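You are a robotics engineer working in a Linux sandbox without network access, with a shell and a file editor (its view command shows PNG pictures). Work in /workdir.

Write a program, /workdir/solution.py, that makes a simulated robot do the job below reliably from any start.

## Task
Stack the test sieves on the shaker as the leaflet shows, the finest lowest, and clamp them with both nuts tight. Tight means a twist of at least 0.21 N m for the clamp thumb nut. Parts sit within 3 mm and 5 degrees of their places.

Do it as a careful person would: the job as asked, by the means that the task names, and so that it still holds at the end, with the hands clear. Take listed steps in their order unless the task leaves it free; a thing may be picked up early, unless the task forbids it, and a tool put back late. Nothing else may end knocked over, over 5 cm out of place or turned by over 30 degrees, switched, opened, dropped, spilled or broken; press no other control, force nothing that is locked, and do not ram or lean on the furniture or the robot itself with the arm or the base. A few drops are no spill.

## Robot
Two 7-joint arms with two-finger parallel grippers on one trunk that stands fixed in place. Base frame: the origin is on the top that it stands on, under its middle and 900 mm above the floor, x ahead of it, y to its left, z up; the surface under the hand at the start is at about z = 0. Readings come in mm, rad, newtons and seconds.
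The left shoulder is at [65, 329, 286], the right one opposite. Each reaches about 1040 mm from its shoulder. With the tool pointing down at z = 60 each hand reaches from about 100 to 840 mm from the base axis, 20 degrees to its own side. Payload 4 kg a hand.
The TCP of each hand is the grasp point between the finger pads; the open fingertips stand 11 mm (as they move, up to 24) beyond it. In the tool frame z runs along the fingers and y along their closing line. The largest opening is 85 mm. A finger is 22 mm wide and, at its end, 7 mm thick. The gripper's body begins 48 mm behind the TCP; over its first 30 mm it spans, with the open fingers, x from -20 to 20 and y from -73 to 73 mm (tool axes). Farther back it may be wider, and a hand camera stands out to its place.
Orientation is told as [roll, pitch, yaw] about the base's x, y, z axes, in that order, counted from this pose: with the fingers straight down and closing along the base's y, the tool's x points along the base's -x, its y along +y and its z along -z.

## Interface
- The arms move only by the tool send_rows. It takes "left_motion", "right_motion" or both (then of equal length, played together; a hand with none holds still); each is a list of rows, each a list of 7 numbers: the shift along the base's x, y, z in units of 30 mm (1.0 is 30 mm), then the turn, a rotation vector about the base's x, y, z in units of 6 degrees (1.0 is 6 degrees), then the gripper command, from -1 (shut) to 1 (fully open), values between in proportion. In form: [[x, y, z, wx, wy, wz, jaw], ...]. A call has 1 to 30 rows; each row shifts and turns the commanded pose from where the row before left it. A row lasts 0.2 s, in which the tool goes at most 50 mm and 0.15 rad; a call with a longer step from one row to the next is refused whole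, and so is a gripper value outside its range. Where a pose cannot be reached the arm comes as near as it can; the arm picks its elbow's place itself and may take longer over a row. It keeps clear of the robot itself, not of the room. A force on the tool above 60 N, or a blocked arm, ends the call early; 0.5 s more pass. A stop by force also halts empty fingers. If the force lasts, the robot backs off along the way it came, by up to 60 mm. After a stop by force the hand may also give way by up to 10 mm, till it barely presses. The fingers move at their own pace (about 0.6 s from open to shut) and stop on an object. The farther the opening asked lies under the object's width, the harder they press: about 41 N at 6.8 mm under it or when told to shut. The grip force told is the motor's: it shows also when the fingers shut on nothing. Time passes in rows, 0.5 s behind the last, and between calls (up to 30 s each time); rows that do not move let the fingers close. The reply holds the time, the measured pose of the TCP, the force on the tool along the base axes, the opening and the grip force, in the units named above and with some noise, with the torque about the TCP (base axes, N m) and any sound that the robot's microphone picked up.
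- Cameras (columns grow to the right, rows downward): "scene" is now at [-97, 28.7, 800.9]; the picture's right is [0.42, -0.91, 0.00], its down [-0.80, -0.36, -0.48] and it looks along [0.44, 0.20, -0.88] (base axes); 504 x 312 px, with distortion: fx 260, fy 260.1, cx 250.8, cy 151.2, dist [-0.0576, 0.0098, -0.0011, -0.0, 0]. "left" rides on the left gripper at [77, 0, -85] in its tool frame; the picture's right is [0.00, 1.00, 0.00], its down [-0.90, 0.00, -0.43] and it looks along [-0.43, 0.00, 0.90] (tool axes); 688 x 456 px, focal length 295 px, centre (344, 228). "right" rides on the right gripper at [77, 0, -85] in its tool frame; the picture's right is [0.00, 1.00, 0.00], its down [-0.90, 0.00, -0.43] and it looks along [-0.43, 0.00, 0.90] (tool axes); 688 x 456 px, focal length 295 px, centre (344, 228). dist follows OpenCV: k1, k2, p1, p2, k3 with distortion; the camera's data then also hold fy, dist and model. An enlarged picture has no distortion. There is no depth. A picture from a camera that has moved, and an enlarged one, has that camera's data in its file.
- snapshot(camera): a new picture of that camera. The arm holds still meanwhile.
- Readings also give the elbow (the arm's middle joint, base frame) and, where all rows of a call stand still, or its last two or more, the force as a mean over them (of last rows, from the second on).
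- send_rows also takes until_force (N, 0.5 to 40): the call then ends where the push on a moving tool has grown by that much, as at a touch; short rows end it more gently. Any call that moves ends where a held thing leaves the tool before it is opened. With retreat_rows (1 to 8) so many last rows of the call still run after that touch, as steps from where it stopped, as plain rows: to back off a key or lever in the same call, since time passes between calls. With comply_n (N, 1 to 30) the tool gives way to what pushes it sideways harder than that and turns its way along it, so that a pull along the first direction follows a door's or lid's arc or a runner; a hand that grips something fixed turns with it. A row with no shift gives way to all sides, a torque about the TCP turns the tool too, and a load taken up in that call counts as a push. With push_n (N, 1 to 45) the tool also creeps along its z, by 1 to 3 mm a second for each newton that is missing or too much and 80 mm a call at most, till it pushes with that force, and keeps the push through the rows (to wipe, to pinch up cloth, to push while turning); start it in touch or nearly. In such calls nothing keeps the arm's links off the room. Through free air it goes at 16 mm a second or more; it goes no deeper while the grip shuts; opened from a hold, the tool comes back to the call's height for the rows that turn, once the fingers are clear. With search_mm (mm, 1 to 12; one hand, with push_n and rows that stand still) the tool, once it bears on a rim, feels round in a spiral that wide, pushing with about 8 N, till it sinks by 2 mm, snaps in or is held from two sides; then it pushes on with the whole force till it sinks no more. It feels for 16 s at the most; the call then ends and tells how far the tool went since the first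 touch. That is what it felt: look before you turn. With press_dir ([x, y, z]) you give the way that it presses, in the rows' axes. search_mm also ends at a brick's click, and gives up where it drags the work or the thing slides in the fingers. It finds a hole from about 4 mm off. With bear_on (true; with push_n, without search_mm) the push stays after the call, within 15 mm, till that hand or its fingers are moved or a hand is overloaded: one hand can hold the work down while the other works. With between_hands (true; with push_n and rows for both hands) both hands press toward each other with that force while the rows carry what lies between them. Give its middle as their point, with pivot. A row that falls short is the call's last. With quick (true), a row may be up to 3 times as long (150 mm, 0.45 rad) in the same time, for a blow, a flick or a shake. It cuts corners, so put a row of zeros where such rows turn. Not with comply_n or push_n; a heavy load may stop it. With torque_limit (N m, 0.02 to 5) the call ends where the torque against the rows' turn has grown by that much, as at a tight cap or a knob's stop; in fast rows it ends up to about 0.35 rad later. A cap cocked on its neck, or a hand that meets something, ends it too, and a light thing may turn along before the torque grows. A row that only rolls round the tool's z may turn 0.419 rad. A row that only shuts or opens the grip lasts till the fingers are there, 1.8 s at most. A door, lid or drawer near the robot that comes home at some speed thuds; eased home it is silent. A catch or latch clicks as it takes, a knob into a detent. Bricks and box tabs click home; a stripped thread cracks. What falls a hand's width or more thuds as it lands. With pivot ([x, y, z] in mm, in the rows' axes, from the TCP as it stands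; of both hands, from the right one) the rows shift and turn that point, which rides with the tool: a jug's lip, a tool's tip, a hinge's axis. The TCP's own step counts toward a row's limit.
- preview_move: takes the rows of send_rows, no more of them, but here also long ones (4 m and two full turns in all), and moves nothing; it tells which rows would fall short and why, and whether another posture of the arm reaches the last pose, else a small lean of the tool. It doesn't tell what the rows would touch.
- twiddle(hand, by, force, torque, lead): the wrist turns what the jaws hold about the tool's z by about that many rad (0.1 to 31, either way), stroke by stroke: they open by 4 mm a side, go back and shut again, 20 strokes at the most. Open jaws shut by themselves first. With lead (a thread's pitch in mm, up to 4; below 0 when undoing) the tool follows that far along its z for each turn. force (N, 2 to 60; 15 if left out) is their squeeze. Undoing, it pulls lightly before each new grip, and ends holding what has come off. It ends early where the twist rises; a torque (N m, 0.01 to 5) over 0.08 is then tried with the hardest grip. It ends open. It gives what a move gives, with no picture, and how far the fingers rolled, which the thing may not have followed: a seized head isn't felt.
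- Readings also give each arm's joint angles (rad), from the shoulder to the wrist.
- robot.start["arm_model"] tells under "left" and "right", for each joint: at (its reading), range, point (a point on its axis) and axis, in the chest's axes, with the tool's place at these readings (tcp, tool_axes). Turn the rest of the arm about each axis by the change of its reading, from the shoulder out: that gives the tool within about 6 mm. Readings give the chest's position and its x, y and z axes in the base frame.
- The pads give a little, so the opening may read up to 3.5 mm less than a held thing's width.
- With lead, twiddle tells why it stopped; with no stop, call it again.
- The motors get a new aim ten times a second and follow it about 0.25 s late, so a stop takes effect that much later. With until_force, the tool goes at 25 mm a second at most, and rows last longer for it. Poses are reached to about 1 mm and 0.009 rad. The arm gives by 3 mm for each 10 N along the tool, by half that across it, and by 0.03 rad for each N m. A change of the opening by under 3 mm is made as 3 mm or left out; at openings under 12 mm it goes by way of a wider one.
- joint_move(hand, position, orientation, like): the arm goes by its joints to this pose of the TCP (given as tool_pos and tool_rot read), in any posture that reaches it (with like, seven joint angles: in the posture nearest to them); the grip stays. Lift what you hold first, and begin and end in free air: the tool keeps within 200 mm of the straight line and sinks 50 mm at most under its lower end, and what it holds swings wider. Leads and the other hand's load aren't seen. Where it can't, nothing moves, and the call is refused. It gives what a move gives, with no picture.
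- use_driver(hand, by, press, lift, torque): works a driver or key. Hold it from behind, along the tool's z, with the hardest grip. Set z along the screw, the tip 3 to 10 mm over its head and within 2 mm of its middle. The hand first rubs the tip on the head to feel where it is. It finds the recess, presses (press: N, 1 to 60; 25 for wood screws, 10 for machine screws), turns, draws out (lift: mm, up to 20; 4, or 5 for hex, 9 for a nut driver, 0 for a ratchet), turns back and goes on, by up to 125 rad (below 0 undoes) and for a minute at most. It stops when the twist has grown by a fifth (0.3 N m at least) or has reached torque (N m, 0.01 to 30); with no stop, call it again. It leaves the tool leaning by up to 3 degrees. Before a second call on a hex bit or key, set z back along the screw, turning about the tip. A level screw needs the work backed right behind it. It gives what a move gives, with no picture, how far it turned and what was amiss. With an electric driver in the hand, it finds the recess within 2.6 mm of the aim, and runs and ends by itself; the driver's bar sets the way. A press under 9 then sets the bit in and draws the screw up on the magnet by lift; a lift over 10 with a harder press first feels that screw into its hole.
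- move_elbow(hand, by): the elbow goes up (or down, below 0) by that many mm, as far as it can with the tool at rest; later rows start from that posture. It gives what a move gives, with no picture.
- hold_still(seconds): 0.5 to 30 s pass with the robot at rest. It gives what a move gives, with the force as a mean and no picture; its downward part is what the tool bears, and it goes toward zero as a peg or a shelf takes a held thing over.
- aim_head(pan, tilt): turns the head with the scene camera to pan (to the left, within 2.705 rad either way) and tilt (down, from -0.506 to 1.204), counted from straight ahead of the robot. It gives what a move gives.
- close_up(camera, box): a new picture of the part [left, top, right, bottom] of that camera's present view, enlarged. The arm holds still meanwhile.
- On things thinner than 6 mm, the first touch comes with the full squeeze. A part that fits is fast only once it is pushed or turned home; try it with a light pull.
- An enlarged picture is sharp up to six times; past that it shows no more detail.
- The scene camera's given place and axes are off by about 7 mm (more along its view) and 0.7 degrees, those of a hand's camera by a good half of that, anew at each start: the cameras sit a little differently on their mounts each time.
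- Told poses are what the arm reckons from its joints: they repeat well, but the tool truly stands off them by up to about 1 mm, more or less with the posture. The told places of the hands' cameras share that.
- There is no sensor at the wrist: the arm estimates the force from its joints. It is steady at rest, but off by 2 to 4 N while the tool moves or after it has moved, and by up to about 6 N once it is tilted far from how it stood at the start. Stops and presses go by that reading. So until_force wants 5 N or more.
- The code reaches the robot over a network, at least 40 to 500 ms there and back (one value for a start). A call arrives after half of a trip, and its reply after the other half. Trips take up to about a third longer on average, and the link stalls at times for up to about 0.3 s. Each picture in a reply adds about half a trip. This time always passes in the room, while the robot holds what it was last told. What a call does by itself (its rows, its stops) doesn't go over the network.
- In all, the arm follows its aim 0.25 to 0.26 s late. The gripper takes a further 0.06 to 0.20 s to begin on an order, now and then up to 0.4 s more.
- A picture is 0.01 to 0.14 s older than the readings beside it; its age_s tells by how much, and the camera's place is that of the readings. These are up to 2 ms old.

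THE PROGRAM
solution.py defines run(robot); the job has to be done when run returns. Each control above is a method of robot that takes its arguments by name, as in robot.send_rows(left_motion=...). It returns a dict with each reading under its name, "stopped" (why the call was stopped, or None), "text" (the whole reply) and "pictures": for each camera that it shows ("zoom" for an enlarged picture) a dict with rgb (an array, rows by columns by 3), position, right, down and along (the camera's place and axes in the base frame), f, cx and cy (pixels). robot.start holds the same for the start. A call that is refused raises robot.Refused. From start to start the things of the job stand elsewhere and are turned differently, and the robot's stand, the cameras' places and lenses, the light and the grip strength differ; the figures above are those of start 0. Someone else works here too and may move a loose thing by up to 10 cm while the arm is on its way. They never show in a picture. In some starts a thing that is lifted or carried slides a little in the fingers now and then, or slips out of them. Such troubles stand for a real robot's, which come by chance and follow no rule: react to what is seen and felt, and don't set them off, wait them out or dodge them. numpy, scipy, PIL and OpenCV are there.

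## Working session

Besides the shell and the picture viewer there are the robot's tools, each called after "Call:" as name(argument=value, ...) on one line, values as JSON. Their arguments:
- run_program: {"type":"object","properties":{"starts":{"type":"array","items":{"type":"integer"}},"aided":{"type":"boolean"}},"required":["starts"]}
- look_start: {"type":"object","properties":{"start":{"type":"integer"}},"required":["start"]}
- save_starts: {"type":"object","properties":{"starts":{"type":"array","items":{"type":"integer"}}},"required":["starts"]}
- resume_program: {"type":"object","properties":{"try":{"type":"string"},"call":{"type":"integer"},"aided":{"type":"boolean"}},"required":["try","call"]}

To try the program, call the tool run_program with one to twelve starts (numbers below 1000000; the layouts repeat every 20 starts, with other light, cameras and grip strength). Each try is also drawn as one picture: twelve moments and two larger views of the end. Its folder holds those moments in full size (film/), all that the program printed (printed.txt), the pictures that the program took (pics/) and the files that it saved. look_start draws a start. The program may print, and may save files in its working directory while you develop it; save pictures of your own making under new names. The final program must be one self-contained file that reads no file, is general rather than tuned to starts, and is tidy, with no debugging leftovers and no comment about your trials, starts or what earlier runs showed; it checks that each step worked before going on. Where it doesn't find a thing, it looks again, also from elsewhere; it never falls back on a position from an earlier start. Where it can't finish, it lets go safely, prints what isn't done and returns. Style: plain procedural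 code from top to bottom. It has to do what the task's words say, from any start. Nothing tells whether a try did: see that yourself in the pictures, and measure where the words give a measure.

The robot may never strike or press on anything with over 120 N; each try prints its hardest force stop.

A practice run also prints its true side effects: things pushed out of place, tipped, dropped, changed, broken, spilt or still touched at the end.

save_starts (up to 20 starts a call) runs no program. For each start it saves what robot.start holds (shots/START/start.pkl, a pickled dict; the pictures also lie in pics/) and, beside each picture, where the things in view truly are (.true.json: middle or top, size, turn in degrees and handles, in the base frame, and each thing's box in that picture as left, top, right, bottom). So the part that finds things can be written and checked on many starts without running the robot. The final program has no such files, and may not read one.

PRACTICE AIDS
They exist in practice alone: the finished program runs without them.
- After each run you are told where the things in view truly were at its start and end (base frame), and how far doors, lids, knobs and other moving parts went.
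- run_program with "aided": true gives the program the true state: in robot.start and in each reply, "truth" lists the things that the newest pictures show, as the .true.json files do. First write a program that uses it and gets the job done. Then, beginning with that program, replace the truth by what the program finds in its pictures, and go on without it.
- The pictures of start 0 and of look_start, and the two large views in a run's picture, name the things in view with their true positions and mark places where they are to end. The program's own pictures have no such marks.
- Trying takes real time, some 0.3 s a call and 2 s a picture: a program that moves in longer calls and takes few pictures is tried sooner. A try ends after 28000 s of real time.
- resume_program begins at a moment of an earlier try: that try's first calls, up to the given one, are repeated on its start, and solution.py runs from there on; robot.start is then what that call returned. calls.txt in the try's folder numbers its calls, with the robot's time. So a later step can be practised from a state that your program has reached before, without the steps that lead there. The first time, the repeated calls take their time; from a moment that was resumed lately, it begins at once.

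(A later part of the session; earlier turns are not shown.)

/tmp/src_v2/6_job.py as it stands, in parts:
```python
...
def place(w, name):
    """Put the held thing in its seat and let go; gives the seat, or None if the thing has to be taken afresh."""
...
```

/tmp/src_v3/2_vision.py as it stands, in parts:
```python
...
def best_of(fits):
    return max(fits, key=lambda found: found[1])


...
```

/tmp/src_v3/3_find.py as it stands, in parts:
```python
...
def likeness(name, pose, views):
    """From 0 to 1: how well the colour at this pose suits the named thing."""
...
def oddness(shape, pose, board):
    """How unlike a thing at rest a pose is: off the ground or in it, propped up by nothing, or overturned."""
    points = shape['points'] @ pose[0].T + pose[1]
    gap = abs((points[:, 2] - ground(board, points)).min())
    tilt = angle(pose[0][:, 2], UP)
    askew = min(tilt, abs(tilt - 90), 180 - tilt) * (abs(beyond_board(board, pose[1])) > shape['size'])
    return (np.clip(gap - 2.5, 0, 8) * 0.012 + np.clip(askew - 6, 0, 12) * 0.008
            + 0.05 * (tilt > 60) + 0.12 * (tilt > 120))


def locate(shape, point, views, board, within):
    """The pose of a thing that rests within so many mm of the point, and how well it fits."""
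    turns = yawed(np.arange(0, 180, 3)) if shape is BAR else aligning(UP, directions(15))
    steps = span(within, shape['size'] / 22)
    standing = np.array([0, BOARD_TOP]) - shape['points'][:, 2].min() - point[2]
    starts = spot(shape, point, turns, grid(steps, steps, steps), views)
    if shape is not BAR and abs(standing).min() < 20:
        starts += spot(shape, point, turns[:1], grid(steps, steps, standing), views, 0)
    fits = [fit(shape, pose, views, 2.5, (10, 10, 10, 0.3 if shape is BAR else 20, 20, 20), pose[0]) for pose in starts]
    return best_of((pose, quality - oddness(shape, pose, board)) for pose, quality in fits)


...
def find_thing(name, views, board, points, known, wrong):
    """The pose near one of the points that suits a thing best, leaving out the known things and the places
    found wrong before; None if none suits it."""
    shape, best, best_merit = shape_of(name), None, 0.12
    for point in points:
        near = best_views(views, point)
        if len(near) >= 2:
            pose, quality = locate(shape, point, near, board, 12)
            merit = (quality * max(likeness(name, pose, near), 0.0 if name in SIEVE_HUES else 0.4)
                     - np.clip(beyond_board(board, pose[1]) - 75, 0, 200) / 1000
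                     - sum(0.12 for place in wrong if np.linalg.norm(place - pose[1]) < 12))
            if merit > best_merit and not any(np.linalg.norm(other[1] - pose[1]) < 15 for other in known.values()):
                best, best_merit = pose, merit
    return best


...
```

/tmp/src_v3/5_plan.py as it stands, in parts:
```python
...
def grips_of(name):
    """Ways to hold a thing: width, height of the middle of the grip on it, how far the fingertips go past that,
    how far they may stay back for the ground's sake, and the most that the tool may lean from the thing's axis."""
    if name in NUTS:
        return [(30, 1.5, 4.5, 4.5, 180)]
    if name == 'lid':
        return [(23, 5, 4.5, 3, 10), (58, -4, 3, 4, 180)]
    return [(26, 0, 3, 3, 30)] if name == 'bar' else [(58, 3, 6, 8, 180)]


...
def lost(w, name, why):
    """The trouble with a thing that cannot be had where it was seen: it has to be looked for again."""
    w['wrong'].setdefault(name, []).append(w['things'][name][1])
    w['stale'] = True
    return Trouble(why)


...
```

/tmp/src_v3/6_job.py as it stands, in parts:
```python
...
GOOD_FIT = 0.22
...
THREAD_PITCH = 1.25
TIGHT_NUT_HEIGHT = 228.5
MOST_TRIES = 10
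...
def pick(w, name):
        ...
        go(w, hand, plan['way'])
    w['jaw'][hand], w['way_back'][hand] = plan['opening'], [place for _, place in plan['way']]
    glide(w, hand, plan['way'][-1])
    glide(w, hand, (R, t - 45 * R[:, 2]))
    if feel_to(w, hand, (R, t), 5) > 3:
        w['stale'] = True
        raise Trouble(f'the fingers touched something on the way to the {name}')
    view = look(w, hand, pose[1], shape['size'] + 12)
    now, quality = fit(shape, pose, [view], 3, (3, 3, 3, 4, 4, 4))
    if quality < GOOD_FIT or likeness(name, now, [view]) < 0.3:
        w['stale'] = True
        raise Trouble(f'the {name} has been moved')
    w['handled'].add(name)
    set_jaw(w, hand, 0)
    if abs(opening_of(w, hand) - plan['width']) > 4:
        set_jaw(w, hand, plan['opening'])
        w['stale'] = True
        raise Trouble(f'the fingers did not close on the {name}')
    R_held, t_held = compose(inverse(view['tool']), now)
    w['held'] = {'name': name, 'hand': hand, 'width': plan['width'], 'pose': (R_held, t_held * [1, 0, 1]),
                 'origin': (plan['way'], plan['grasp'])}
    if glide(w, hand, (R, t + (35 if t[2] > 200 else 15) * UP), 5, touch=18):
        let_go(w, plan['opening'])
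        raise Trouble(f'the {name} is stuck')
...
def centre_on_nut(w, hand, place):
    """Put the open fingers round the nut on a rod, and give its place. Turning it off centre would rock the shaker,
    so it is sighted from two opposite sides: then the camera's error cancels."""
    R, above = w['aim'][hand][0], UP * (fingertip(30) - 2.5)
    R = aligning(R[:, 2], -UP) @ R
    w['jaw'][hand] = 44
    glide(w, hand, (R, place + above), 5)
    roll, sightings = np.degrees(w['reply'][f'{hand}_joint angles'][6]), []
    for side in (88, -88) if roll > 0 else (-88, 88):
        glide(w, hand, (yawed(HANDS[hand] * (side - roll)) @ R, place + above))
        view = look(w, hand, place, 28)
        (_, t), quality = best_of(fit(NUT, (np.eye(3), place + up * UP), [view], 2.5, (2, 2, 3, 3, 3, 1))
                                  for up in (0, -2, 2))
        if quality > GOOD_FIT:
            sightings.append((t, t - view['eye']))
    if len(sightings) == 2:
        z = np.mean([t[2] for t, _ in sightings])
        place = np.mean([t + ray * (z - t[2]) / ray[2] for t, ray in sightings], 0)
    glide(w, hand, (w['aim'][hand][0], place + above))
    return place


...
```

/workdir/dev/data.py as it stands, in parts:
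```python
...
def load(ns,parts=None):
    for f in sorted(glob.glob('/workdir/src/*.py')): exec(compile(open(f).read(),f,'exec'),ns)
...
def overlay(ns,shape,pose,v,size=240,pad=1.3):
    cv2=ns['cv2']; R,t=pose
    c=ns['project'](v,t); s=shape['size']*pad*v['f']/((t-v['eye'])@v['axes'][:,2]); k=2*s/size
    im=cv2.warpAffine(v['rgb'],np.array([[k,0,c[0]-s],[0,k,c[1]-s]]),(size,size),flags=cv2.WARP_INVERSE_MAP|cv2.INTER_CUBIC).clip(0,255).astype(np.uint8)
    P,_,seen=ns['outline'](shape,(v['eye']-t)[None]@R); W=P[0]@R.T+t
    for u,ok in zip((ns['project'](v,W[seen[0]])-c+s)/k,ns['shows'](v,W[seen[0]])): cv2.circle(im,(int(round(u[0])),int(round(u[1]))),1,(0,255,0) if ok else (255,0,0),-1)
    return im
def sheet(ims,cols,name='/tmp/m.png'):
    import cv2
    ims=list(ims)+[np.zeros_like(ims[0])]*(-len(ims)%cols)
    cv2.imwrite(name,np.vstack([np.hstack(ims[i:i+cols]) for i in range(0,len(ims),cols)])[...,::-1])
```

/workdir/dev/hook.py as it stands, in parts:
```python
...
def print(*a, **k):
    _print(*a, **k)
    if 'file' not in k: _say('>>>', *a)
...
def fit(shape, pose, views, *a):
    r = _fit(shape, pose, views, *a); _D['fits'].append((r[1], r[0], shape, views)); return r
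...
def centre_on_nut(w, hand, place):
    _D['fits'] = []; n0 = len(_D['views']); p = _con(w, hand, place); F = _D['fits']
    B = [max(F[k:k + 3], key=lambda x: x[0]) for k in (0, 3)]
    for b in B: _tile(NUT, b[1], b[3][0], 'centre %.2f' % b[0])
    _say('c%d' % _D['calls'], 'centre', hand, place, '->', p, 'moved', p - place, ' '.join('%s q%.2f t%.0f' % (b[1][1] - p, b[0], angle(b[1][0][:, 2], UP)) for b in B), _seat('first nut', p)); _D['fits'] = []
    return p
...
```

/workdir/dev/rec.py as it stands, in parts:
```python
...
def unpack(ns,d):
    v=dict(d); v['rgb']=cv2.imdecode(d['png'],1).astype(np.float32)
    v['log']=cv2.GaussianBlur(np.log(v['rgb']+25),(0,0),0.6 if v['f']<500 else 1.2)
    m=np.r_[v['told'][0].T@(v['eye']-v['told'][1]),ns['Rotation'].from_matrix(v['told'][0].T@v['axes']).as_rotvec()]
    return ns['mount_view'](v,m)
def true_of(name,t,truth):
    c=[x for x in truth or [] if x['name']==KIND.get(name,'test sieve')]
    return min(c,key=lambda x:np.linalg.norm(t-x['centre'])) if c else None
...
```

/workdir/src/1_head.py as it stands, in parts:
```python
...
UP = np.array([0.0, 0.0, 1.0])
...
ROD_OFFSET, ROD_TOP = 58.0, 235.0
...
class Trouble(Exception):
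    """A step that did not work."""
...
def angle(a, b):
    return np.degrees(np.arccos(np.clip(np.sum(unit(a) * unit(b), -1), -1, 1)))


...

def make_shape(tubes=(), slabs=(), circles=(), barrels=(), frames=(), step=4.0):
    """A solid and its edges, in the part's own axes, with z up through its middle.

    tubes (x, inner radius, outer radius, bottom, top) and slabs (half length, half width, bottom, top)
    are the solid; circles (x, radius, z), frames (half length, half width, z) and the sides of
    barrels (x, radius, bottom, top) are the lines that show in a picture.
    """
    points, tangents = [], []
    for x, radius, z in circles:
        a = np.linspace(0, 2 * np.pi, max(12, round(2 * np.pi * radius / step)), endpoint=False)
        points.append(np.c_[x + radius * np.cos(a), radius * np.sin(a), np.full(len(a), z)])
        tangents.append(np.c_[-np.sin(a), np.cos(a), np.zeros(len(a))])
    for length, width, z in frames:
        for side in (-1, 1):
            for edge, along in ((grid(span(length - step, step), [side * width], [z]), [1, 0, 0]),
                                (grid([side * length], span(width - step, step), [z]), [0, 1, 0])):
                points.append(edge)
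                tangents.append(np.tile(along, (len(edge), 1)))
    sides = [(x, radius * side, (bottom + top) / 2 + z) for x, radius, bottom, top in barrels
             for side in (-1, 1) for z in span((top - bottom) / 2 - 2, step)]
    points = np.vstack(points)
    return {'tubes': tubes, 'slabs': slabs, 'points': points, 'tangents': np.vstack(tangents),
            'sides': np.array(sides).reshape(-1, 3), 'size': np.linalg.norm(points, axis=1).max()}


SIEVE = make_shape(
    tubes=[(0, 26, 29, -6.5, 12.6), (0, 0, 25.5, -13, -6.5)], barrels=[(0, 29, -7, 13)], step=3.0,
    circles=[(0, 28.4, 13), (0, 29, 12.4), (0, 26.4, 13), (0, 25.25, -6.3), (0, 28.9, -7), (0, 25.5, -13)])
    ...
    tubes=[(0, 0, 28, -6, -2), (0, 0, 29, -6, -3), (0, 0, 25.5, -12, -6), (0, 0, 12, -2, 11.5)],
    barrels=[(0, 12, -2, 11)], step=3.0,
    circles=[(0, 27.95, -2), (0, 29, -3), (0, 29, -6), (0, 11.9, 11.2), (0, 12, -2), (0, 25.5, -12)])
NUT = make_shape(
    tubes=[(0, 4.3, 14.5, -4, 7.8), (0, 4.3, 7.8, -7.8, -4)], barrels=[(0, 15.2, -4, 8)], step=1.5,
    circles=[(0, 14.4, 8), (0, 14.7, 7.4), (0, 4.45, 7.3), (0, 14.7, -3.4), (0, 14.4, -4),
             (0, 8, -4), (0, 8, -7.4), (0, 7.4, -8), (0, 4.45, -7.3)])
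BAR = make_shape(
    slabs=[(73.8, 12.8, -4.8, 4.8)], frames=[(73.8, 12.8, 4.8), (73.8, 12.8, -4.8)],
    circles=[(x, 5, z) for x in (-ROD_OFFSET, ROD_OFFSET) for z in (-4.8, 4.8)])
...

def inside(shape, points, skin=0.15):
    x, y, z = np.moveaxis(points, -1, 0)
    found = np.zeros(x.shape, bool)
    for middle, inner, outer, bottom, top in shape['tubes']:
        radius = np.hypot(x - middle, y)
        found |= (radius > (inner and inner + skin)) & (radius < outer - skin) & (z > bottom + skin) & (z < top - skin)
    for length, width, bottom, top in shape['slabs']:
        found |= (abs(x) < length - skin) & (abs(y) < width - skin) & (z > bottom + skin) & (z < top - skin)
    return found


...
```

```bash
cd /workdir; cat > /tmp/sub.py <<'E'
def sub(f,a,b):
    f='/workdir/src/'+f; s=open(f).read(); assert s.count(a)==1,(f,a,s.count(a)); open(f,'w').write(s.replace(a,b))
E
python3 - <<'E'
import sys; sys.path.insert(0,'/tmp')
from sub import sub
sub('1_head.py',"frames=(), step=4.0):","frames=(), step=4.0, waist=0.0):")
sub('1_head.py',"are the lines that show in a picture.\n","are the lines that show in a picture; waist is the z of the widest part.\n")
sub('1_head.py',"'points': points, 'tangents': np.vstack(tangents),\n","'points': points, 'tangents': np.vstack(tangents), 'waist': waist,\n")
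sub('1_head.py',"barrels=[(0, 29, -7, 13)], step=3.0,","barrels=[(0, 29, -7, 13)], step=3.0, waist=3.0,")
sub('1_head.py',"barrels=[(0, 12, -2, 11)], step=3.0,","barrels=[(0, 12, -2, 11)], step=3.0, waist=-4.0,")
sub('1_head.py',"barrels=[(0, 15.2, -4, 8)], step=1.5,","barrels=[(0, 15.2, -4, 8)], step=1.5, waist=2.0,")
sub('1_head.py',"def inside(shape",'''def other_way_up(shape, pose):
    """The pose turned over, with the thing's widest part where it was."""
    R, t = pose
    return R * [1, -1, -1], t + 2 * shape['waist'] * R[:, 2]


def inside(shape''')
sub('3_find.py',"""    return (np.clip(gap - 2.5, 0, 8) * 0.012 + np.clip(askew - 6, 0, 12) * 0.008
            + 0.05 * (tilt > 60) + 0.12 * (tilt > 120))
""","""    return np.clip(gap - 2.5, 0, 8) * 0.012 + np.clip(askew - 6, 0, 12) * 0.008 + 0.04 * (tilt > 60)
""")
sub('3_find.py',"propped up by nothing, or overturned.","propped up by nothing, or fallen over.")
sub('3_find.py','''def locate(shape, point, views, board, within):
    """The pose of a thing that rests within so many mm of the point, and how well it fits."""
''','''def locate(shape, point, views, board, within, doubt=0.0):
    """The pose of a thing that rests within so many mm of the point, and how well it fits. Upside down, it has to
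    fit better by doubt: far views hardly tell which way up it is."""
    def judged(start):
        pose, quality = fit(shape, start, views, 2.5, (10, 10, 10, 0.3 if shape is BAR else 20, 20, 20), start[0])
        return pose, quality - oddness(shape, pose, board) - doubt * (angle(pose[0][:, 2], UP) > 120)

''')
sub('3_find.py',"""    fits = [fit(shape, pose, views, 2.5, (10, 10, 10, 0.3 if shape is BAR else 20, 20, 20), pose[0]) for pose in starts]
    return best_of((pose, quality - oddness(shape, pose, board)) for pose, quality in fits)
""","""    best = best_of(judged(start) for start in starts)
    return best if shape is BAR else best_of([best, judged(other_way_up(shape, best[0]))])
""")
sub('3_find.py',"locate(shape, point, near, board, 12)","locate(shape, point, near, board, 12, doubt=0.12)")
sub('5_plan.py',"[(30, 1.5, 4.5, 4.5, 180)]","[(30, 2, 5.5, 4.5, 180)]")
sub('6_job.py',"TIGHT_NUT_HEIGHT = 228.5","TIGHT_NUT_HEIGHT = 228.0")
sub('6_job.py',"""    now, quality = fit(shape, pose, [view], 3, (3, 3, 3, 4, 4, 4))
    if quality < GOOD_FIT or likeness(name, now, [view]) < 0.3:
        w['stale'] = True
        raise Trouble(f'the {name} has been moved')
""","""    now, quality = fit(shape, pose, [view], 3, (3, 3, 3, 4, 4, 4))
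    if quality < GOOD_FIT or likeness(name, now, [view]) < 0.3:
        w['stale'] = True
        raise Trouble(f'the {name} has been moved')
    if shape is not BAR and fit(shape, other_way_up(shape, now), [view], 3, (3, 3, 3, 4, 4, 4))[1] > quality + 0.04:
        w['things'][name] = other_way_up(shape, now)
        raise Trouble(f'the {name} lies the other way up')
""")
sub('6_job.py',"""        (_, t), quality = best_of(fit(NUT, (np.eye(3), place + up * UP), [view], 2.5, (2, 2, 3, 3, 3, 1))
                                  for up in (0, -2, 2))
""","""        (_, t), quality = best_of(fit(NUT, (np.eye(3), np.r_[place[:2], z]), [view], 2.5, (2, 2, 3, 3, 3, 1))
                                  for z in np.linspace(TIGHT_NUT_HEIGHT - 1, ROD_TOP, 5))
""")
sub('6_job.py',"""            w['stale'] = True
            raise Trouble('there is no nut between the fingers')
""","""            break
""")
E
sed -i 's/B = \[max(F\[k:k + 3\], key=lambda x: x\[0\]) for k in (0, 3)\]/B = [max(F[k:k + 5], key=lambda x: x[0]) for k in (0, 5)]/' dev/hook.py
awk 'length>120{print FILENAME": "FNR}' src/*.py
bash dev/mk.sh full 0 99999 "('/workdir/runs/024_start78/rec.pkl', 484)"; sed -n 480,490p runs/024_start78/calls.txt | cut -c1-150; grep -n "^c48[2-6] " runs/024_start78/moves.txt | cut -c1-120; head -12 runs/024_start78/log.txt | cut -c1-400; grep -n "survey\|Trouble" runs/024_start78/log.txt | head -5 | cut -c1-400
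```

```text
1596 solution.py
480 847.8 s send_rows
481 849.2 s send_rows
482 850.5 s send_rows
483 852.1 s send_rows
484 853.3 s send_rows
485 855.0 s send_rows
486 859.7 s joint_move
487 864.5 s joint_move
488 869.2 s joint_move
489 873.9 s joint_move
490 875.2 s hold_still
374:c482 850.5 send_rows right 3x [ 0. -0. 95.]  -> [ 246.2 -109.4  151.2] [ 0.   0.  85.4] F [2.7 0.5 1.4] o 30.1 q 0.8
375:c483 852.1 send_rows right 5x [  0.    0.  180.2]  -> [ 246.  -109.7  285.6] [-0.1 -0.1 85.4] F [0.7 0.4 0.5] o 0.0 
376:c484 853.3 send_rows right 2x [ 0.1  0.1 45.2]  -> [ 245.5 -110.1  331.3] [ 0.  -0.1 85.4] F [2.5 0.3 1.9] o 0.0 q 0
377:c485 855.0 send_rows right 1x [0. 0. 0.]  -> [ 245.5 -109.9  330.7] [ 0.   0.  85.4] F [2.8 0.2 2. ] o 85.2 q 0.84 -
378:c486 859.7 joint_move right 0x [ 280.9 -111.3  330.7]  -> [ 280.2 -111.1  330.5] [  3.7  -3.5 152.5] F [ 1.7 -0.5  1
   126 bias {'right': array([ 0. ,  0.1, -0.8]), 'left': array([-0. ,  0.6,  0.4])} mount [array([-5. ,  0.7, -8.6]), array([-0.9,  0. ,  7.5])]
   126 c64 survey  200  [365. 181.  24.] 2 | 400  [ 273. -120.   23.] 1 | 600  [121. 223.  12.] 2 | 800  [ 389. -164.   26.] 2 | 1000 [285. 199.  26.] 2 | 1200 [ 278. -270.   24.] 2 | bar [200.  30.  23.] 1 | lid [373. 306.  24.] 2 | pan [ 400. -275.   25.] 2 | firs [158. 312.  19.] 4 | seco [ 135. -276.   14.] 91
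   126 c64 plan_grasp pan right slant 2 lean 0
   182 c77 inspect pan #0 q 0.52 at [ 400.7 -274.5   25. ] tilt 0.0 err [0.7 0.5 0. ] true tilt 0
   182 c77 plan_grasp pan right slant 0 lean 0
   196 c85 pick pan #1 q 0.55 at [ 400.9 -273.8   25.1] tilt 0.3 err [   1.9    2.2 -288.9] true tilt 0 held [-0.1 -0.  16.6] lean 0.1 open 58.0
   196 c86 measure_held pan #2 q 0.70 at [ 400.1 -275.   313.5] tilt 0.4 err [ 0.1  1.  -0.5] true tilt 0 held [-0.3  0.2 17. ] lean 0.3 open 58.0
   196 c86 plan_placing pan ok
   205 c91 measure_seat pan #3 q 0.42 at [354.   33.3  44.6] tilt 0.0 err [-0.   0.3]
   205 c92 measure_held pan #4 q 0.65 at [432.1  28.9 278.3] tilt 0.3 err [-0.9 -0.1  0.3] true tilt 0 held [ 0.4  0.2 17.5] lean 0.2 open 58.0
   209 c95 measure_held pan #5 q 0.65 at [354.5  33.7  84.2] tilt 0.2 err [-0.5  0.7  0.2] true tilt 0 held [-0.8  0.1 16.3] lean 0.2 open 58.0
   215 c97 lower_into pan True above [ 0.5 -0.3  0.3] F [ 1.8 -1.4 -0.1]
2:   126 c64 survey  200  [365. 181.  24.] 2 | 400  [ 273. -120.   23.] 1 | 600  [121. 223.  12.] 2 | 800  [ 389. -164.   26.] 2 | 1000 [285. 199.  26.] 2 | 1200 [ 278. -270.   24.] 2 | bar [200.  30.  23.] 1 | lid [373. 306.  24.] 2 | pan [ 400. -275.   25.] 2 | firs [158. 312.  19.] 4 | seco [ 135. -276.   14.] 91
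128:   852 >>> Trouble: the first nut slipped out of the fingers
130:   986 c549 survey  firs [ 313. -120.   15.] 3 | seco [ 138. -276.   14.] 87
136:  1039 >>> Trouble: the first nut slipped out of the fingers
138:  1154 c623 survey  firs [ 309. -121.   14.] 4 | seco [ 138. -276.   14.] 88
```

Call:
resume_program(try="024_start78", call=484, aided=true)

```text
start 78: the program ran to its end; ended at 2221 s after 503 calls; force stops 0; side effects: none; picture: runs/025_start78/film.png
truly, at the start (base frame, mm): sieve shaker middle [354.0, 33.0, 123.0], turned -127.0 degrees; catch pan middle [400.0, -275.0, 25.0], turned 43.0 degrees; test sieve middle [365.0, 180.0, 25.0], turned -90.0 degrees; test sieve middle [273.0, -120.0, 25.0], turned -70.0 degrees; test sieve middle [122.0, 222.0, 13.0], turned -109.0 degrees; test sieve middle [388.0, -164.0, 25.0], turned -179.0 degrees; test sieve middle [285.0, 198.0, 25.0], turned 172.0 degrees; test sieve middle [278.0, -270.0, 25.0], turned -140.0 degrees; sieve lid middle [373.0, 305.0, 24.0], turned -17.0 degrees; clamp bar middle [200.0, 30.0, 25.0], turned -90.0 degrees; clamp thumb nut middle [158.0, 311.0, 20.0], turned -40.0 degrees; clamp thumb nut middle [138.0, -275.0, 15.0], turned 97.0 degrees; print key middle [543.0, -110.0, 79.0], slid to -0.0 (shut 0.0, open 3.0); sieve stack leaflet middle [582.0, 234.0, 133.0], turned -90.0 degrees; label printer cover middle [611.0, -70.0, 91.0], turned to -0.0 degrees (shut 0.0, open 95.0); label printer middle [560.0, -70.0, 51.0], turned -90.0 degrees
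truly, at the end (base frame, mm): sieve shaker middle [354.0, 33.0, 123.0], turned -127.0 degrees; catch pan middle [354.0, 34.0, 59.0], turned 154.0 degrees; test sieve middle [354.0, 34.0, 79.0], turned 143.0 degrees; test sieve middle [354.0, 34.0, 99.0], turned 107.0 degrees; test sieve middle [355.0, 34.0, 119.0], turned 7.0 degrees; test sieve middle [355.0, 33.0, 139.0], turned -35.0 degrees; test sieve middle [355.0, 33.0, 159.0], turned -157.0 degrees; test sieve middle [354.0, 33.0, 179.0], turned 81.0 degrees; sieve lid middle [354.0, 33.0, 198.0], turned -10.0 degrees; clamp bar middle [354.0, 33.0, 215.0], turned -127.0 degrees; clamp thumb nut middle [319.0, -13.0, 228.0], turned -146.0 degrees; clamp thumb nut middle [389.0, 80.0, 228.0], turned -54.0 degrees; probe thermometer middle [199.0, 493.0, 9.0], turned -100.0 degrees; sample pouch middle [270.0, -595.0, 6.0]; cup of grounds middle [320.0, 530.0, 33.0], turned -90.0 degrees; teal t-shirt middle [48.0, 784.0, 32.0], its own corners (two of the hem, then the upper outer ends) [[-31.0, 779.0, 1.0], [41.0, 789.0, 1.0], [97.0, 686.0, 1.0], [-7.0, 861.0, 1.0]], the middle of its top edge [132.0, 762.0, 5.0], 20% lying open
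truly, parts that move: print key slides from 0 (shut) to 3 (open) mm: -0 at the start, -0 to -0 on the way, -0 at the end; label printer cover turns from 0 (shut) to 95 (open) degrees: -0 at the start, -0 to -0 on the way, -0 at the end; grinder crank turns from 0 (shut) to 360 (open) degrees: -0 at the start, -0 to -0 on the way, -0 at the end; sealer jaw turns from -24 (shut) to 0 (open) degrees: -24 at the start, -24 to -24 on the way, -24 at the end; sealer timer dial turns from 0 (shut) to 100 (open) degrees: 0 at the start, 0 to 0 on the way, 0 at the end
Trouble: the first nut slipped out of the fingers
The sieves are stacked and both nuts are tight.
```

```bash
cd /workdir; cut -c1-190 runs/025_start78/log.txt; ls runs/025_start78
```

```text
   986 bias {'right': array([ 0. ,  0.1, -0.8]), 'left': array([-0. ,  0.6,  0.4])} mount [array([-5. ,  0.7, -8.6]), array([-0.9,  0. ,  7.5])]
   986 c549 survey  firs [ 313. -120.   14.] 4 | seco [ 135. -276.   14.] 91
   986 c549 plan_grasp first nut left slant 4 lean 0
  1032 c557 inspect first nut #0 q 0.48 at [ 312.5 -120.4   20.5] tilt 177.9 err [ 0.5 -0.4  0.5] true tilt 180
  1032 c557 plan_grasp first nut left slant 8 lean 170
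  1044    stopped stopped in row 3 (left hand): the held thing left the tool; the commanded pose is now the measured one
  1046 c564 pick first nut #1 q 0.69 at [ 312.7 -119.7   18.5] tilt 179.1 err [ 5.7 11.3 -1.5] true tilt 180
  1046 >>> Trouble: the first nut slipped out of the fingers
  1162 bias {'right': array([ 0. ,  0.1, -0.8]), 'left': array([-0. ,  0.6,  0.4])} mount [array([-5. ,  0.7, -8.6]), array([-0.9,  0. ,  7.5])]
  1162 c623 survey  firs [ 135. -276.   14.] 91 | seco [ 308. -131.   14.] 1
  1162 c623 plan_grasp first nut right slant 43 lean 50
  1206 c631 inspect first nut #2 q 0.52 at [ 140.7 -274.7   14.7] tilt 89.2 err [ 2.7  0.3 -0.3] true tilt 90
  1206 c631 plan_grasp first nut right slant 41 lean 130
  1222 c639 pick first nut #3 q 0.54 at [ 140.5 -275.    13.4] tilt 95.3 err [-166.5 -144.    -6.6] true tilt 180 held [ 1.9 -0.  18.2] lean 135.8 open 29.4
  1222 c640 measure_held first nut #4 q 0.69 at [ 208.2 -258.1  315.4] tilt 93.4 err [ 0.2 -0.1 -1.6] true tilt 89 held [ 0.4 -0.  19.9] lean 134.4 open 29.4
  1222 c640 plan_placing first nut none
  1242 c650 set_down first nut 
  1242 c650 plan_grasp first nut right slant 25 lean 70
  1254 c658 inspect first nut #5 q 0.39 at [ 204.  -112.7   26.8] tilt 87.5 err [ 0.   0.3 -0.2] true tilt 90
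  1254 c658 plan_grasp first nut right slant 20 lean 80
  1268 c666 pick first nut #6 q 0.59 at [ 203.5 -113.1   24.9] tilt 91.1 err [-103.5   17.9    4.9] true tilt 180 held [ 1.2  0.  22.1] lean 83.9 open 28.8
  1268 c667 measure_held first nut #7 q 0.66 at [ 238.1 -127.7  307.8] tilt 91.3 err [-0.9 -1.7 -4.2] true tilt 90 held [ 0.4  0.3 24. ] lean 84.4 open 28.8
  1268 c667 plan_placing first nut none
  1290 c677 set_down first nut 
  1290 c677 plan_grasp first nut left slant 0 lean 0
  1324 c695 inspect first nut #8 q 0.40 at [ 204.3 -100.6   21.6] tilt 15.0 err [-0.7  1.4  1.6] true tilt 0
  1324 c695 plan_grasp first nut left slant 15 lean 0
  1340 c703 pick first nut #9 q 0.61 at [ 204.8 -101.7   18.7] tilt 0.7 err [-102.2   29.3   -1.3] true tilt 180 held [ 1.6 -0.  24.1] lean 13.9 open 30.1
  1340 c704 measure_held first nut #10 q 0.63 at [ 192.5 -125.7  303.9] tilt 2.9 err [ 0.5  1.3 -2.1] true tilt 2 held [ 1.1 -0.6 26.1] lean 12.0 open 30.1
  1340 c704 plan_placing first nut ok
  1352 c709 measure_seat first nut #11 q 0.69 at [389.1  80.6 235. ] tilt 0.0 err [0.2 1.3]
  1352 c710 measure_held first nut #12 q 0.58 at [317.   79.9 278.7] tilt 0.3 err [-1.  -0.1 -2.3] true tilt 2 held [ 0.8 -0.3 25.9] lean 11.9 open 30.1
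  1355 c713 measure_held first nut #13 q 0.54 at [390.3  80.8 260.6] tilt 1.0 err [ 0.3  0.8 -1.4] true tilt 2 held [ 1.4 -0.7 25. ] lean 11.9 open 30.1
  1361 c715 lower_into first nut True above [-0.5 -0.3 -0.5] F [ 0.6 -0.8  0.7]
  1374 c722 centre left [389.1  80.6 235. ] -> [388.7  80.2 235.5] moved [-0.4 -0.4  0.5] [ 0.4  0.9 -0.1] q0.69 t1 [-0.5 -1.   0.1] q0.58 t1 err [-0.2  0.9]
  1374    stack p59:0,1 s79:0,1 s99:0,1 s119:1,1 s139:1,0 s159:0,0 s179:0,1 l198:-1,1 b216:1,0
  1374    twiddle  [388.9, 78.8, 252.9] [1.3, -0.9, -0.8] [0.16, 0.23, 0.12] {'fingers rolled': 14.835, 'strokes': 6}
  1450 c729 centre left [388.7  80.2 232.6] -> [388.6  80.4 232.1] moved [-0.1  0.2 -0.5] [-0.5 -0.3 -0.1] q0.64 t0 [0.6 0.3 0.1] q0.68 t1 err [-0.3  1. ]
  1450    stack p59:0,1 s79:0,1 s99:0,1 s119:1,1 s139:1,0 s159:0,0 s179:0,1 l198:-1,1 b216:0,0
  1450    twiddle  [388.5, 79.5, 250.3] [0.2, 0.3, -0.2] [0.04, -0.04, 0.05] {'fingers rolled': 17.104, 'strokes': 6}
  1528 c736 centre left [388.6  80.4 228.7] -> [388.5  80.3 228.5] moved [-0.1 -0.1 -0.1] [-0.5 -0.2 -0.1] q0.65 t1 [0.7 0.3 0.1] q0.66 t1 err [-0.4  1. ]
  1528    stack p59:0,1 s79:0,1 s99:0,1 s119:1,1 s139:1,0 s159:0,0 s179:0,1 l198:-1,1 b216:0,0
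  1528    twiddle the twist at the wrist rose to the torque asked for [388.6, 79.4, 247.8] [0.7, -2.4, -0.6] [0.31, 0.08, 0.1] {'fingers rolled': 5.829, 'strokes': 4}
  1559 c737 turn_nut  
  1570 c743 centre left [388.5  80.3 228. ] -> [388.6  80.5 227.9] moved [ 0.1  0.3 -0.1] [-0.6 -0.6 -0.1] q0.66 t1 [0.7 0.7 0.1] q0.68 t1 err [-0.3  1.2]
  1572 c744 plan_grasp second nut right slant 1 lean 0
  1604 c759 inspect second nut #14 q 0.49 at [ 307.3 -131.5   20.2] tilt 179.3 err [ 0.3 -0.5  0.2] true tilt 180
  1604 c759 plan_grasp second nut right slant 1 lean 180
  1619 c767 pick second nut #15 q 0.69 at [ 307.4 -131.8   19.5] tilt 179.5 err [   1.4   -0.8 -292.5] true tilt 180 held [ 0.2  0.  18.9] lean 178.8 open 30.1
  1619 c768 measure_held second nut #16 q 0.64 at [ 305.7 -131.5  311.7] tilt 179.1 err [-0.3 -0.5 -0.3] true tilt 180 held [-0.4  0.1 19.2] lean 178.8 open 30.1
  1619 c768 plan_placing second nut none
  1641 c778 set_down second nut 
  1641 c778 plan_grasp second nut right slant 27 lean 100
  1657 c787 inspect second nut #17 q 0.51 at [ 235.6 -101.9   20.6] tilt 177.6 err [0.6 0.1 0.6] true tilt 180
  1657 c787 plan_grasp second nut right slant 2 lean 180
  1693 c802 pick second nut #18 q 0.78 at [ 234.6 -102.    19. ] tilt 179.7 err [  -3.4   -3.  -292. ] true tilt 180 held [ 1.4  0.  19. ] lean 177.3 open 30.1
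  1693 c803 measure_held second nut #19 q 0.78 at [237.2 -99.4 309.8] tilt 179.4 err [-0.8 -0.4 -0.2] true tilt 180 held [ 1.3 -0.  20.5] lean 177.0 open 30.1
  1693 c803 plan_placing second nut none
  1720 c814 set_down second nut 
  1720 c814 plan_grasp second nut right slant 25 lean 100
  1734 c822 inspect second nut #20 q 0.48 at [ 232.7 -101.9   20.2] tilt 179.1 err [-1.3  1.1  0.2] true tilt 180
  1734 c822 plan_grasp second nut right slant 50 lean 130
  1760 c835 pick second nut #21 q 0.49 at [ 234.3 -103.2   18.2] tilt 178.2 err [ -77.7   32.8 -292.8] true tilt 179 held [ 9.6  0.  18.1] lean 127.6 open 29.1
  1760 c836 measure_held second nut #22 q 0.48 at [ 311.6 -135.4  309.7] tilt 178.7 err [-0.4  0.6 -1.3] true tilt 179 held [ 9.  -0.2 18.8] lean 128.2 open 29.1
  1760 c836 plan_placing second nut none
  1787 c847 set_down second nut 
  1787 c847 plan_grasp second nut right slant 26 lean 60
  1799 c855 inspect second nut #23 q 0.52 at [ 286.6 -128.2   26.9] tilt 91.3 err [-0.4  0.8 -0.1] true tilt 90
  1799 c855 plan_grasp second nut right slant 21 lean 70
  1813 c863 pick second nut #24 q 0.66 at [ 286.2 -127.9   27.2] tilt 89.9 err [  31.2  -20.9 -285.8] true tilt 90 held [-2.  -0.  18.6] lean 68.7 open 29.4
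  1813 c864 measure_held second nut #25 q 0.61 at [ 253.3 -106.9  313.3] tilt 89.3 err [-0.7  0.1  0.3] true tilt 90 held [-1.7 -0.3 19.3] lean 68.1 open 29.4
  1813 c864 plan_placing second nut none
  1834 c874 set_down second nut 
  1834 c874 plan_grasp second nut right slant 0 lean 0
  1861 c884 inspect second nut #26 q 0.41 at [ 329.3 -151.7   21.4] tilt 12.5 err [-0.7  0.3  1.4] true tilt 0
  1861 c884 plan_grasp second nut right slant 13 lean 0
  1875 c892 pick second nut #27 q 0.56 at [ 330.1 -152.4   18.7] tilt 1.0 err [  -4.9   22.6 -288.3] true tilt 3 held [ 0.8 -0.  23. ] lean 11.2 open 29.4
  1875 c893 measure_held second nut #28 q 0.54 at [ 335.7 -174.2  305.5] tilt 3.4 err [ 0.7  0.8 -1.5] true tilt 3 held [-0.3 -0.4 24.8] lean 9.6 open 29.4
  1875 c893 plan_placing second nut ok
  1890 c899 measure_seat second nut #29 q 0.71 at [319.2 -12.4 235. ] tilt 0.0 err [0.1 1. ]
  1890 c900 measure_held second nut #30 q 0.58 at [318.7 -84.7 279.5] tilt 0.3 err [ 0.7 -0.7 -1.5] true tilt 2 held [-0.3 -0.4 24.7] lean 9.3 open 29.4
  1893 c903 measure_held second nut #31 q 0.53 at [318.7 -11.6 260.1] tilt 0.4 err [ 0.7 -0.6 -1.9] true tilt 2 held [-0.3 -0.3 24.9] lean 9.2 open 29.4
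  1899 c905 lower_into second nut True above [ 0.1 -1.2 -1.1] F [ 1.6 -0.5  2.2]
  1912 c912 centre right [319.2 -12.4 235. ] -> [319.2 -12.8 235.6] moved [-0.1 -0.4  0.6] [-1.   0.6 -0.1] q0.67 t1 [ 1.  -0.7  0.1] q0.67 t0 err [0.1 0.6]
  1912    stack p59:0,1 s79:0,1 s99:0,1 s119:1,1 s139:1,0 s159:1,0 s179:0,0 l198:0,0 b216:0,0
  1912    twiddle  [319.4, -13.0, 254.4] [2.5, 1.2, 0.7] [-0.13, 0.01, -0.02] {'fingers rolled': 13.963, 'strokes': 5}
  1986 c919 centre right [319.2 -12.8 232.8] -> [319.1 -12.9 232.9] moved [-0.  -0.2  0.1] [ 0.6 -0.7 -0. ] q0.67 t0 [-0.6  0.7  0. ] q0.68 t1 err [0.  0.4]
  1986    stack p59:0,1 s79:0,1 s99:0,1 s119:1,1 s139:1,0 s159:1,0 s179:0,0 l198:0,0 b216:0,0
  1986    twiddle  [318.7, -13.3, 252.4] [1.6, 0.6, 1.9] [-0.27, 0.16, -0.07] {'fingers rolled': 16.93, 'strokes': 6}
  2062 c926 centre right [319.1 -12.9 229.6] -> [319.3 -13.  229.5] moved [ 0.2 -0.1 -0.1] [ 0.6 -0.7 -0.3] q0.65 t0 [-0.9  0.9  0.3] q0.68 t1 err [0.2 0.3]
  2062    stack p59:0,1 s79:0,1 s99:0,1 s119:1,1 s139:1,0 s159:0,0 s179:0,0 l198:0,0 b215:0,0
  2062    twiddle the twist at the wrist rose to the torque asked for [318.9, -12.8, 250.1] [1.2, 0.6, 0.7] [-0.01, -0.02, 0.04] {'fingers rolled': 6.824, 'strokes': 4}
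  2094 c927 turn_nut  
  2105 c933 centre right [319.3 -13.  228.1] -> [319.3 -12.9 228.3] moved [-0.1  0.1  0.1] [ 1.  -0.6  0.1] q0.65 t0 [-0.9  0.5 -0.1] q0.67 t1 err [0.2 0.4]
  2143 c952 centre left [388.6  80.5 227.9] -> [388.6  80.4 228.1] moved [-0.  -0.1  0.2] [0.5 0.9 0.1] q0.70 t0 [-0.4 -0.7 -0.1] q0.60 t1 err [-0.3  1.1]
  2143    stack p59:0,1 s79:0,1 s99:0,1 s119:1,1 s139:1,0 s159:1,0 s179:0,0 l198:0,0 b215:0,0
  2143    twiddle the twist at the wrist rose to the torque asked for [388.3, 79.5, 249.5] [3.0, -0.7, 0.0] [0.26, 0.47, 0.17] {'fingers rolled': 0.035, 'strokes': 2}
  2155 c953 turn_nut  
  2195 c972 centre right [319.3 -12.9 228.3] -> [319.4 -13.  228.3] moved [ 0.1 -0.1 -0. ] [ 0.8 -0.4 -0.1] q0.66 t0 [-0.9  0.5  0.1] q0.67 t1 err [0.3 0.3]
  2195    stack p59:0,1 s79:0,1 s99:0,1 s119:1,1 s139:1,0 s159:1,0 s179:0,0 l198:0,0 b215:0,0
  2195    twiddle the twist at the wrist rose to the torque asked for [319.1, -13.1, 250.9] [1.3, 0.1, 1.3] [-0.04, 0.19, 0.02] {'fingers rolled': 0.017, 'strokes': 2}
  2207 c973 turn_nut  
  2220 >>> The sieves are stacked and both nuts are tight.
calls.txt
film
film.png
log.txt
moves.txt
pics
printed.txt
rec.pkl
sheet0.jpg
sheet1.jpg
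solution.py
```

```bash
cd /workdir; cat > /tmp/a.py <<'E'
import sys; sys.path.insert(0,'/workdir/dev')
from rec import *
load(globals())
R=pickle.load(open('runs/025_start78/rec.pkl','rb'))['rec']
ims=[]
_fit=fit
for k in (8,26):
    r=R[k]; V=[unpack(globals(),d) for d in r['views'][-2:]]
    T=true_of(r['name'],r['pose'][1],V[-1]['truth']); print(T['centre'], r['w']['things'][r['name']][1],[v['eye'] for v in V])
    def fit(shape,pose,*a):
        o=_fit(shape,pose,*a); print('  start',pose[1],'%.0f'%angle(pose[0][:,2],UP),'->',o[0][1],'%.0f q %.2f odd %.2f'%(angle(o[0][0][:,2],UP),o[1],oddness(shape,o[0],r['w']['board']))); return o
    p,q=locate(NUT,r['w']['things'][r['name']][1],V,r['w']['board'],22)
    g=fit(NUT,(np.eye(3),np.array(T['centre'])-[0,0,1]),V,2.5)
    for v in V: ims+= [overlay(globals(),NUT,p,v,400),overlay(globals(),NUT,g[0],v,400)]
sheet(ims,4)
E
python3 /tmp/a.py
```

```text
[205.0, -102.0, 20.0] [ 205.05 -110.49   20.  ] [array([ 234.92, -233.8 ,  406.85]), array([ 135.21, -134.2 ,  227.55])]
  start [ 204.31 -101.69   19.27] 0 -> [ 204.48 -101.81   19.17] 0 q 0.31 odd 0.00
  start [ 205.78 -100.96   21.47] 30 -> [ 205.1  -100.21   19.33] 15 q 0.39 odd 0.07
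  start [ 204.31 -100.23   21.47] 30 -> [ 205.09 -100.14   19.38] 16 q 0.40 odd 0.08
  start [ 204.31 -100.96   20.  ] 180 -> [ 204.5  -101.8    23.88] 173 q 0.23 odd 0.05
  start [ 204.31 -102.43   20.  ] 0 -> [ 204.52 -101.81   19.04] 1 q 0.30 odd 0.00
  start [ 204.67 -101.17   23.22] 164 -> [ 204.63 -101.18   23.11] 165 q 0.30 odd 0.11
  start [ 205. -102.   19.] 0 -> [ 204.48 -101.82   19.16] 1 q 0.31 odd 0.00
[330.0, -152.0, 20.0] [ 326.99 -150.58   20.  ] [array([ 434.26, -217.58,  422.75]), array([ 284.18, -218.6 ,  241.93])]
  start [ 329.93 -152.05   17.8 ] 0 -> [ 330.21 -152.45   19.42] 1 q 0.31 odd 0.00
  start [ 330.66 -150.58   20.73] 30 -> [ 329.67 -151.23   19.93] 13 q 0.40 odd 0.05
  start [ 328.46 -151.31   21.47] 30 -> [ 329.05 -152.1    21.28] 15 q 0.40 odd 0.07
  start [ 329.93 -152.05   21.47] 180 -> [ 330.34 -152.45   23.42] 177 q 0.25 odd 0.04
  start [ 330.66 -152.78   20.  ] 0 -> [ 330.21 -152.38   18.95] 1 q 0.06 odd 0.00
  start [ 329.91 -152.07   23.83] 167 -> [ 329.97 -152.15   23.93] 167 q 0.32 odd 0.10
  start [ 330. -152.   19.] 0 -> [ 330.15 -152.44   19.4 ] 1 q 0.31 odd 0.00
```

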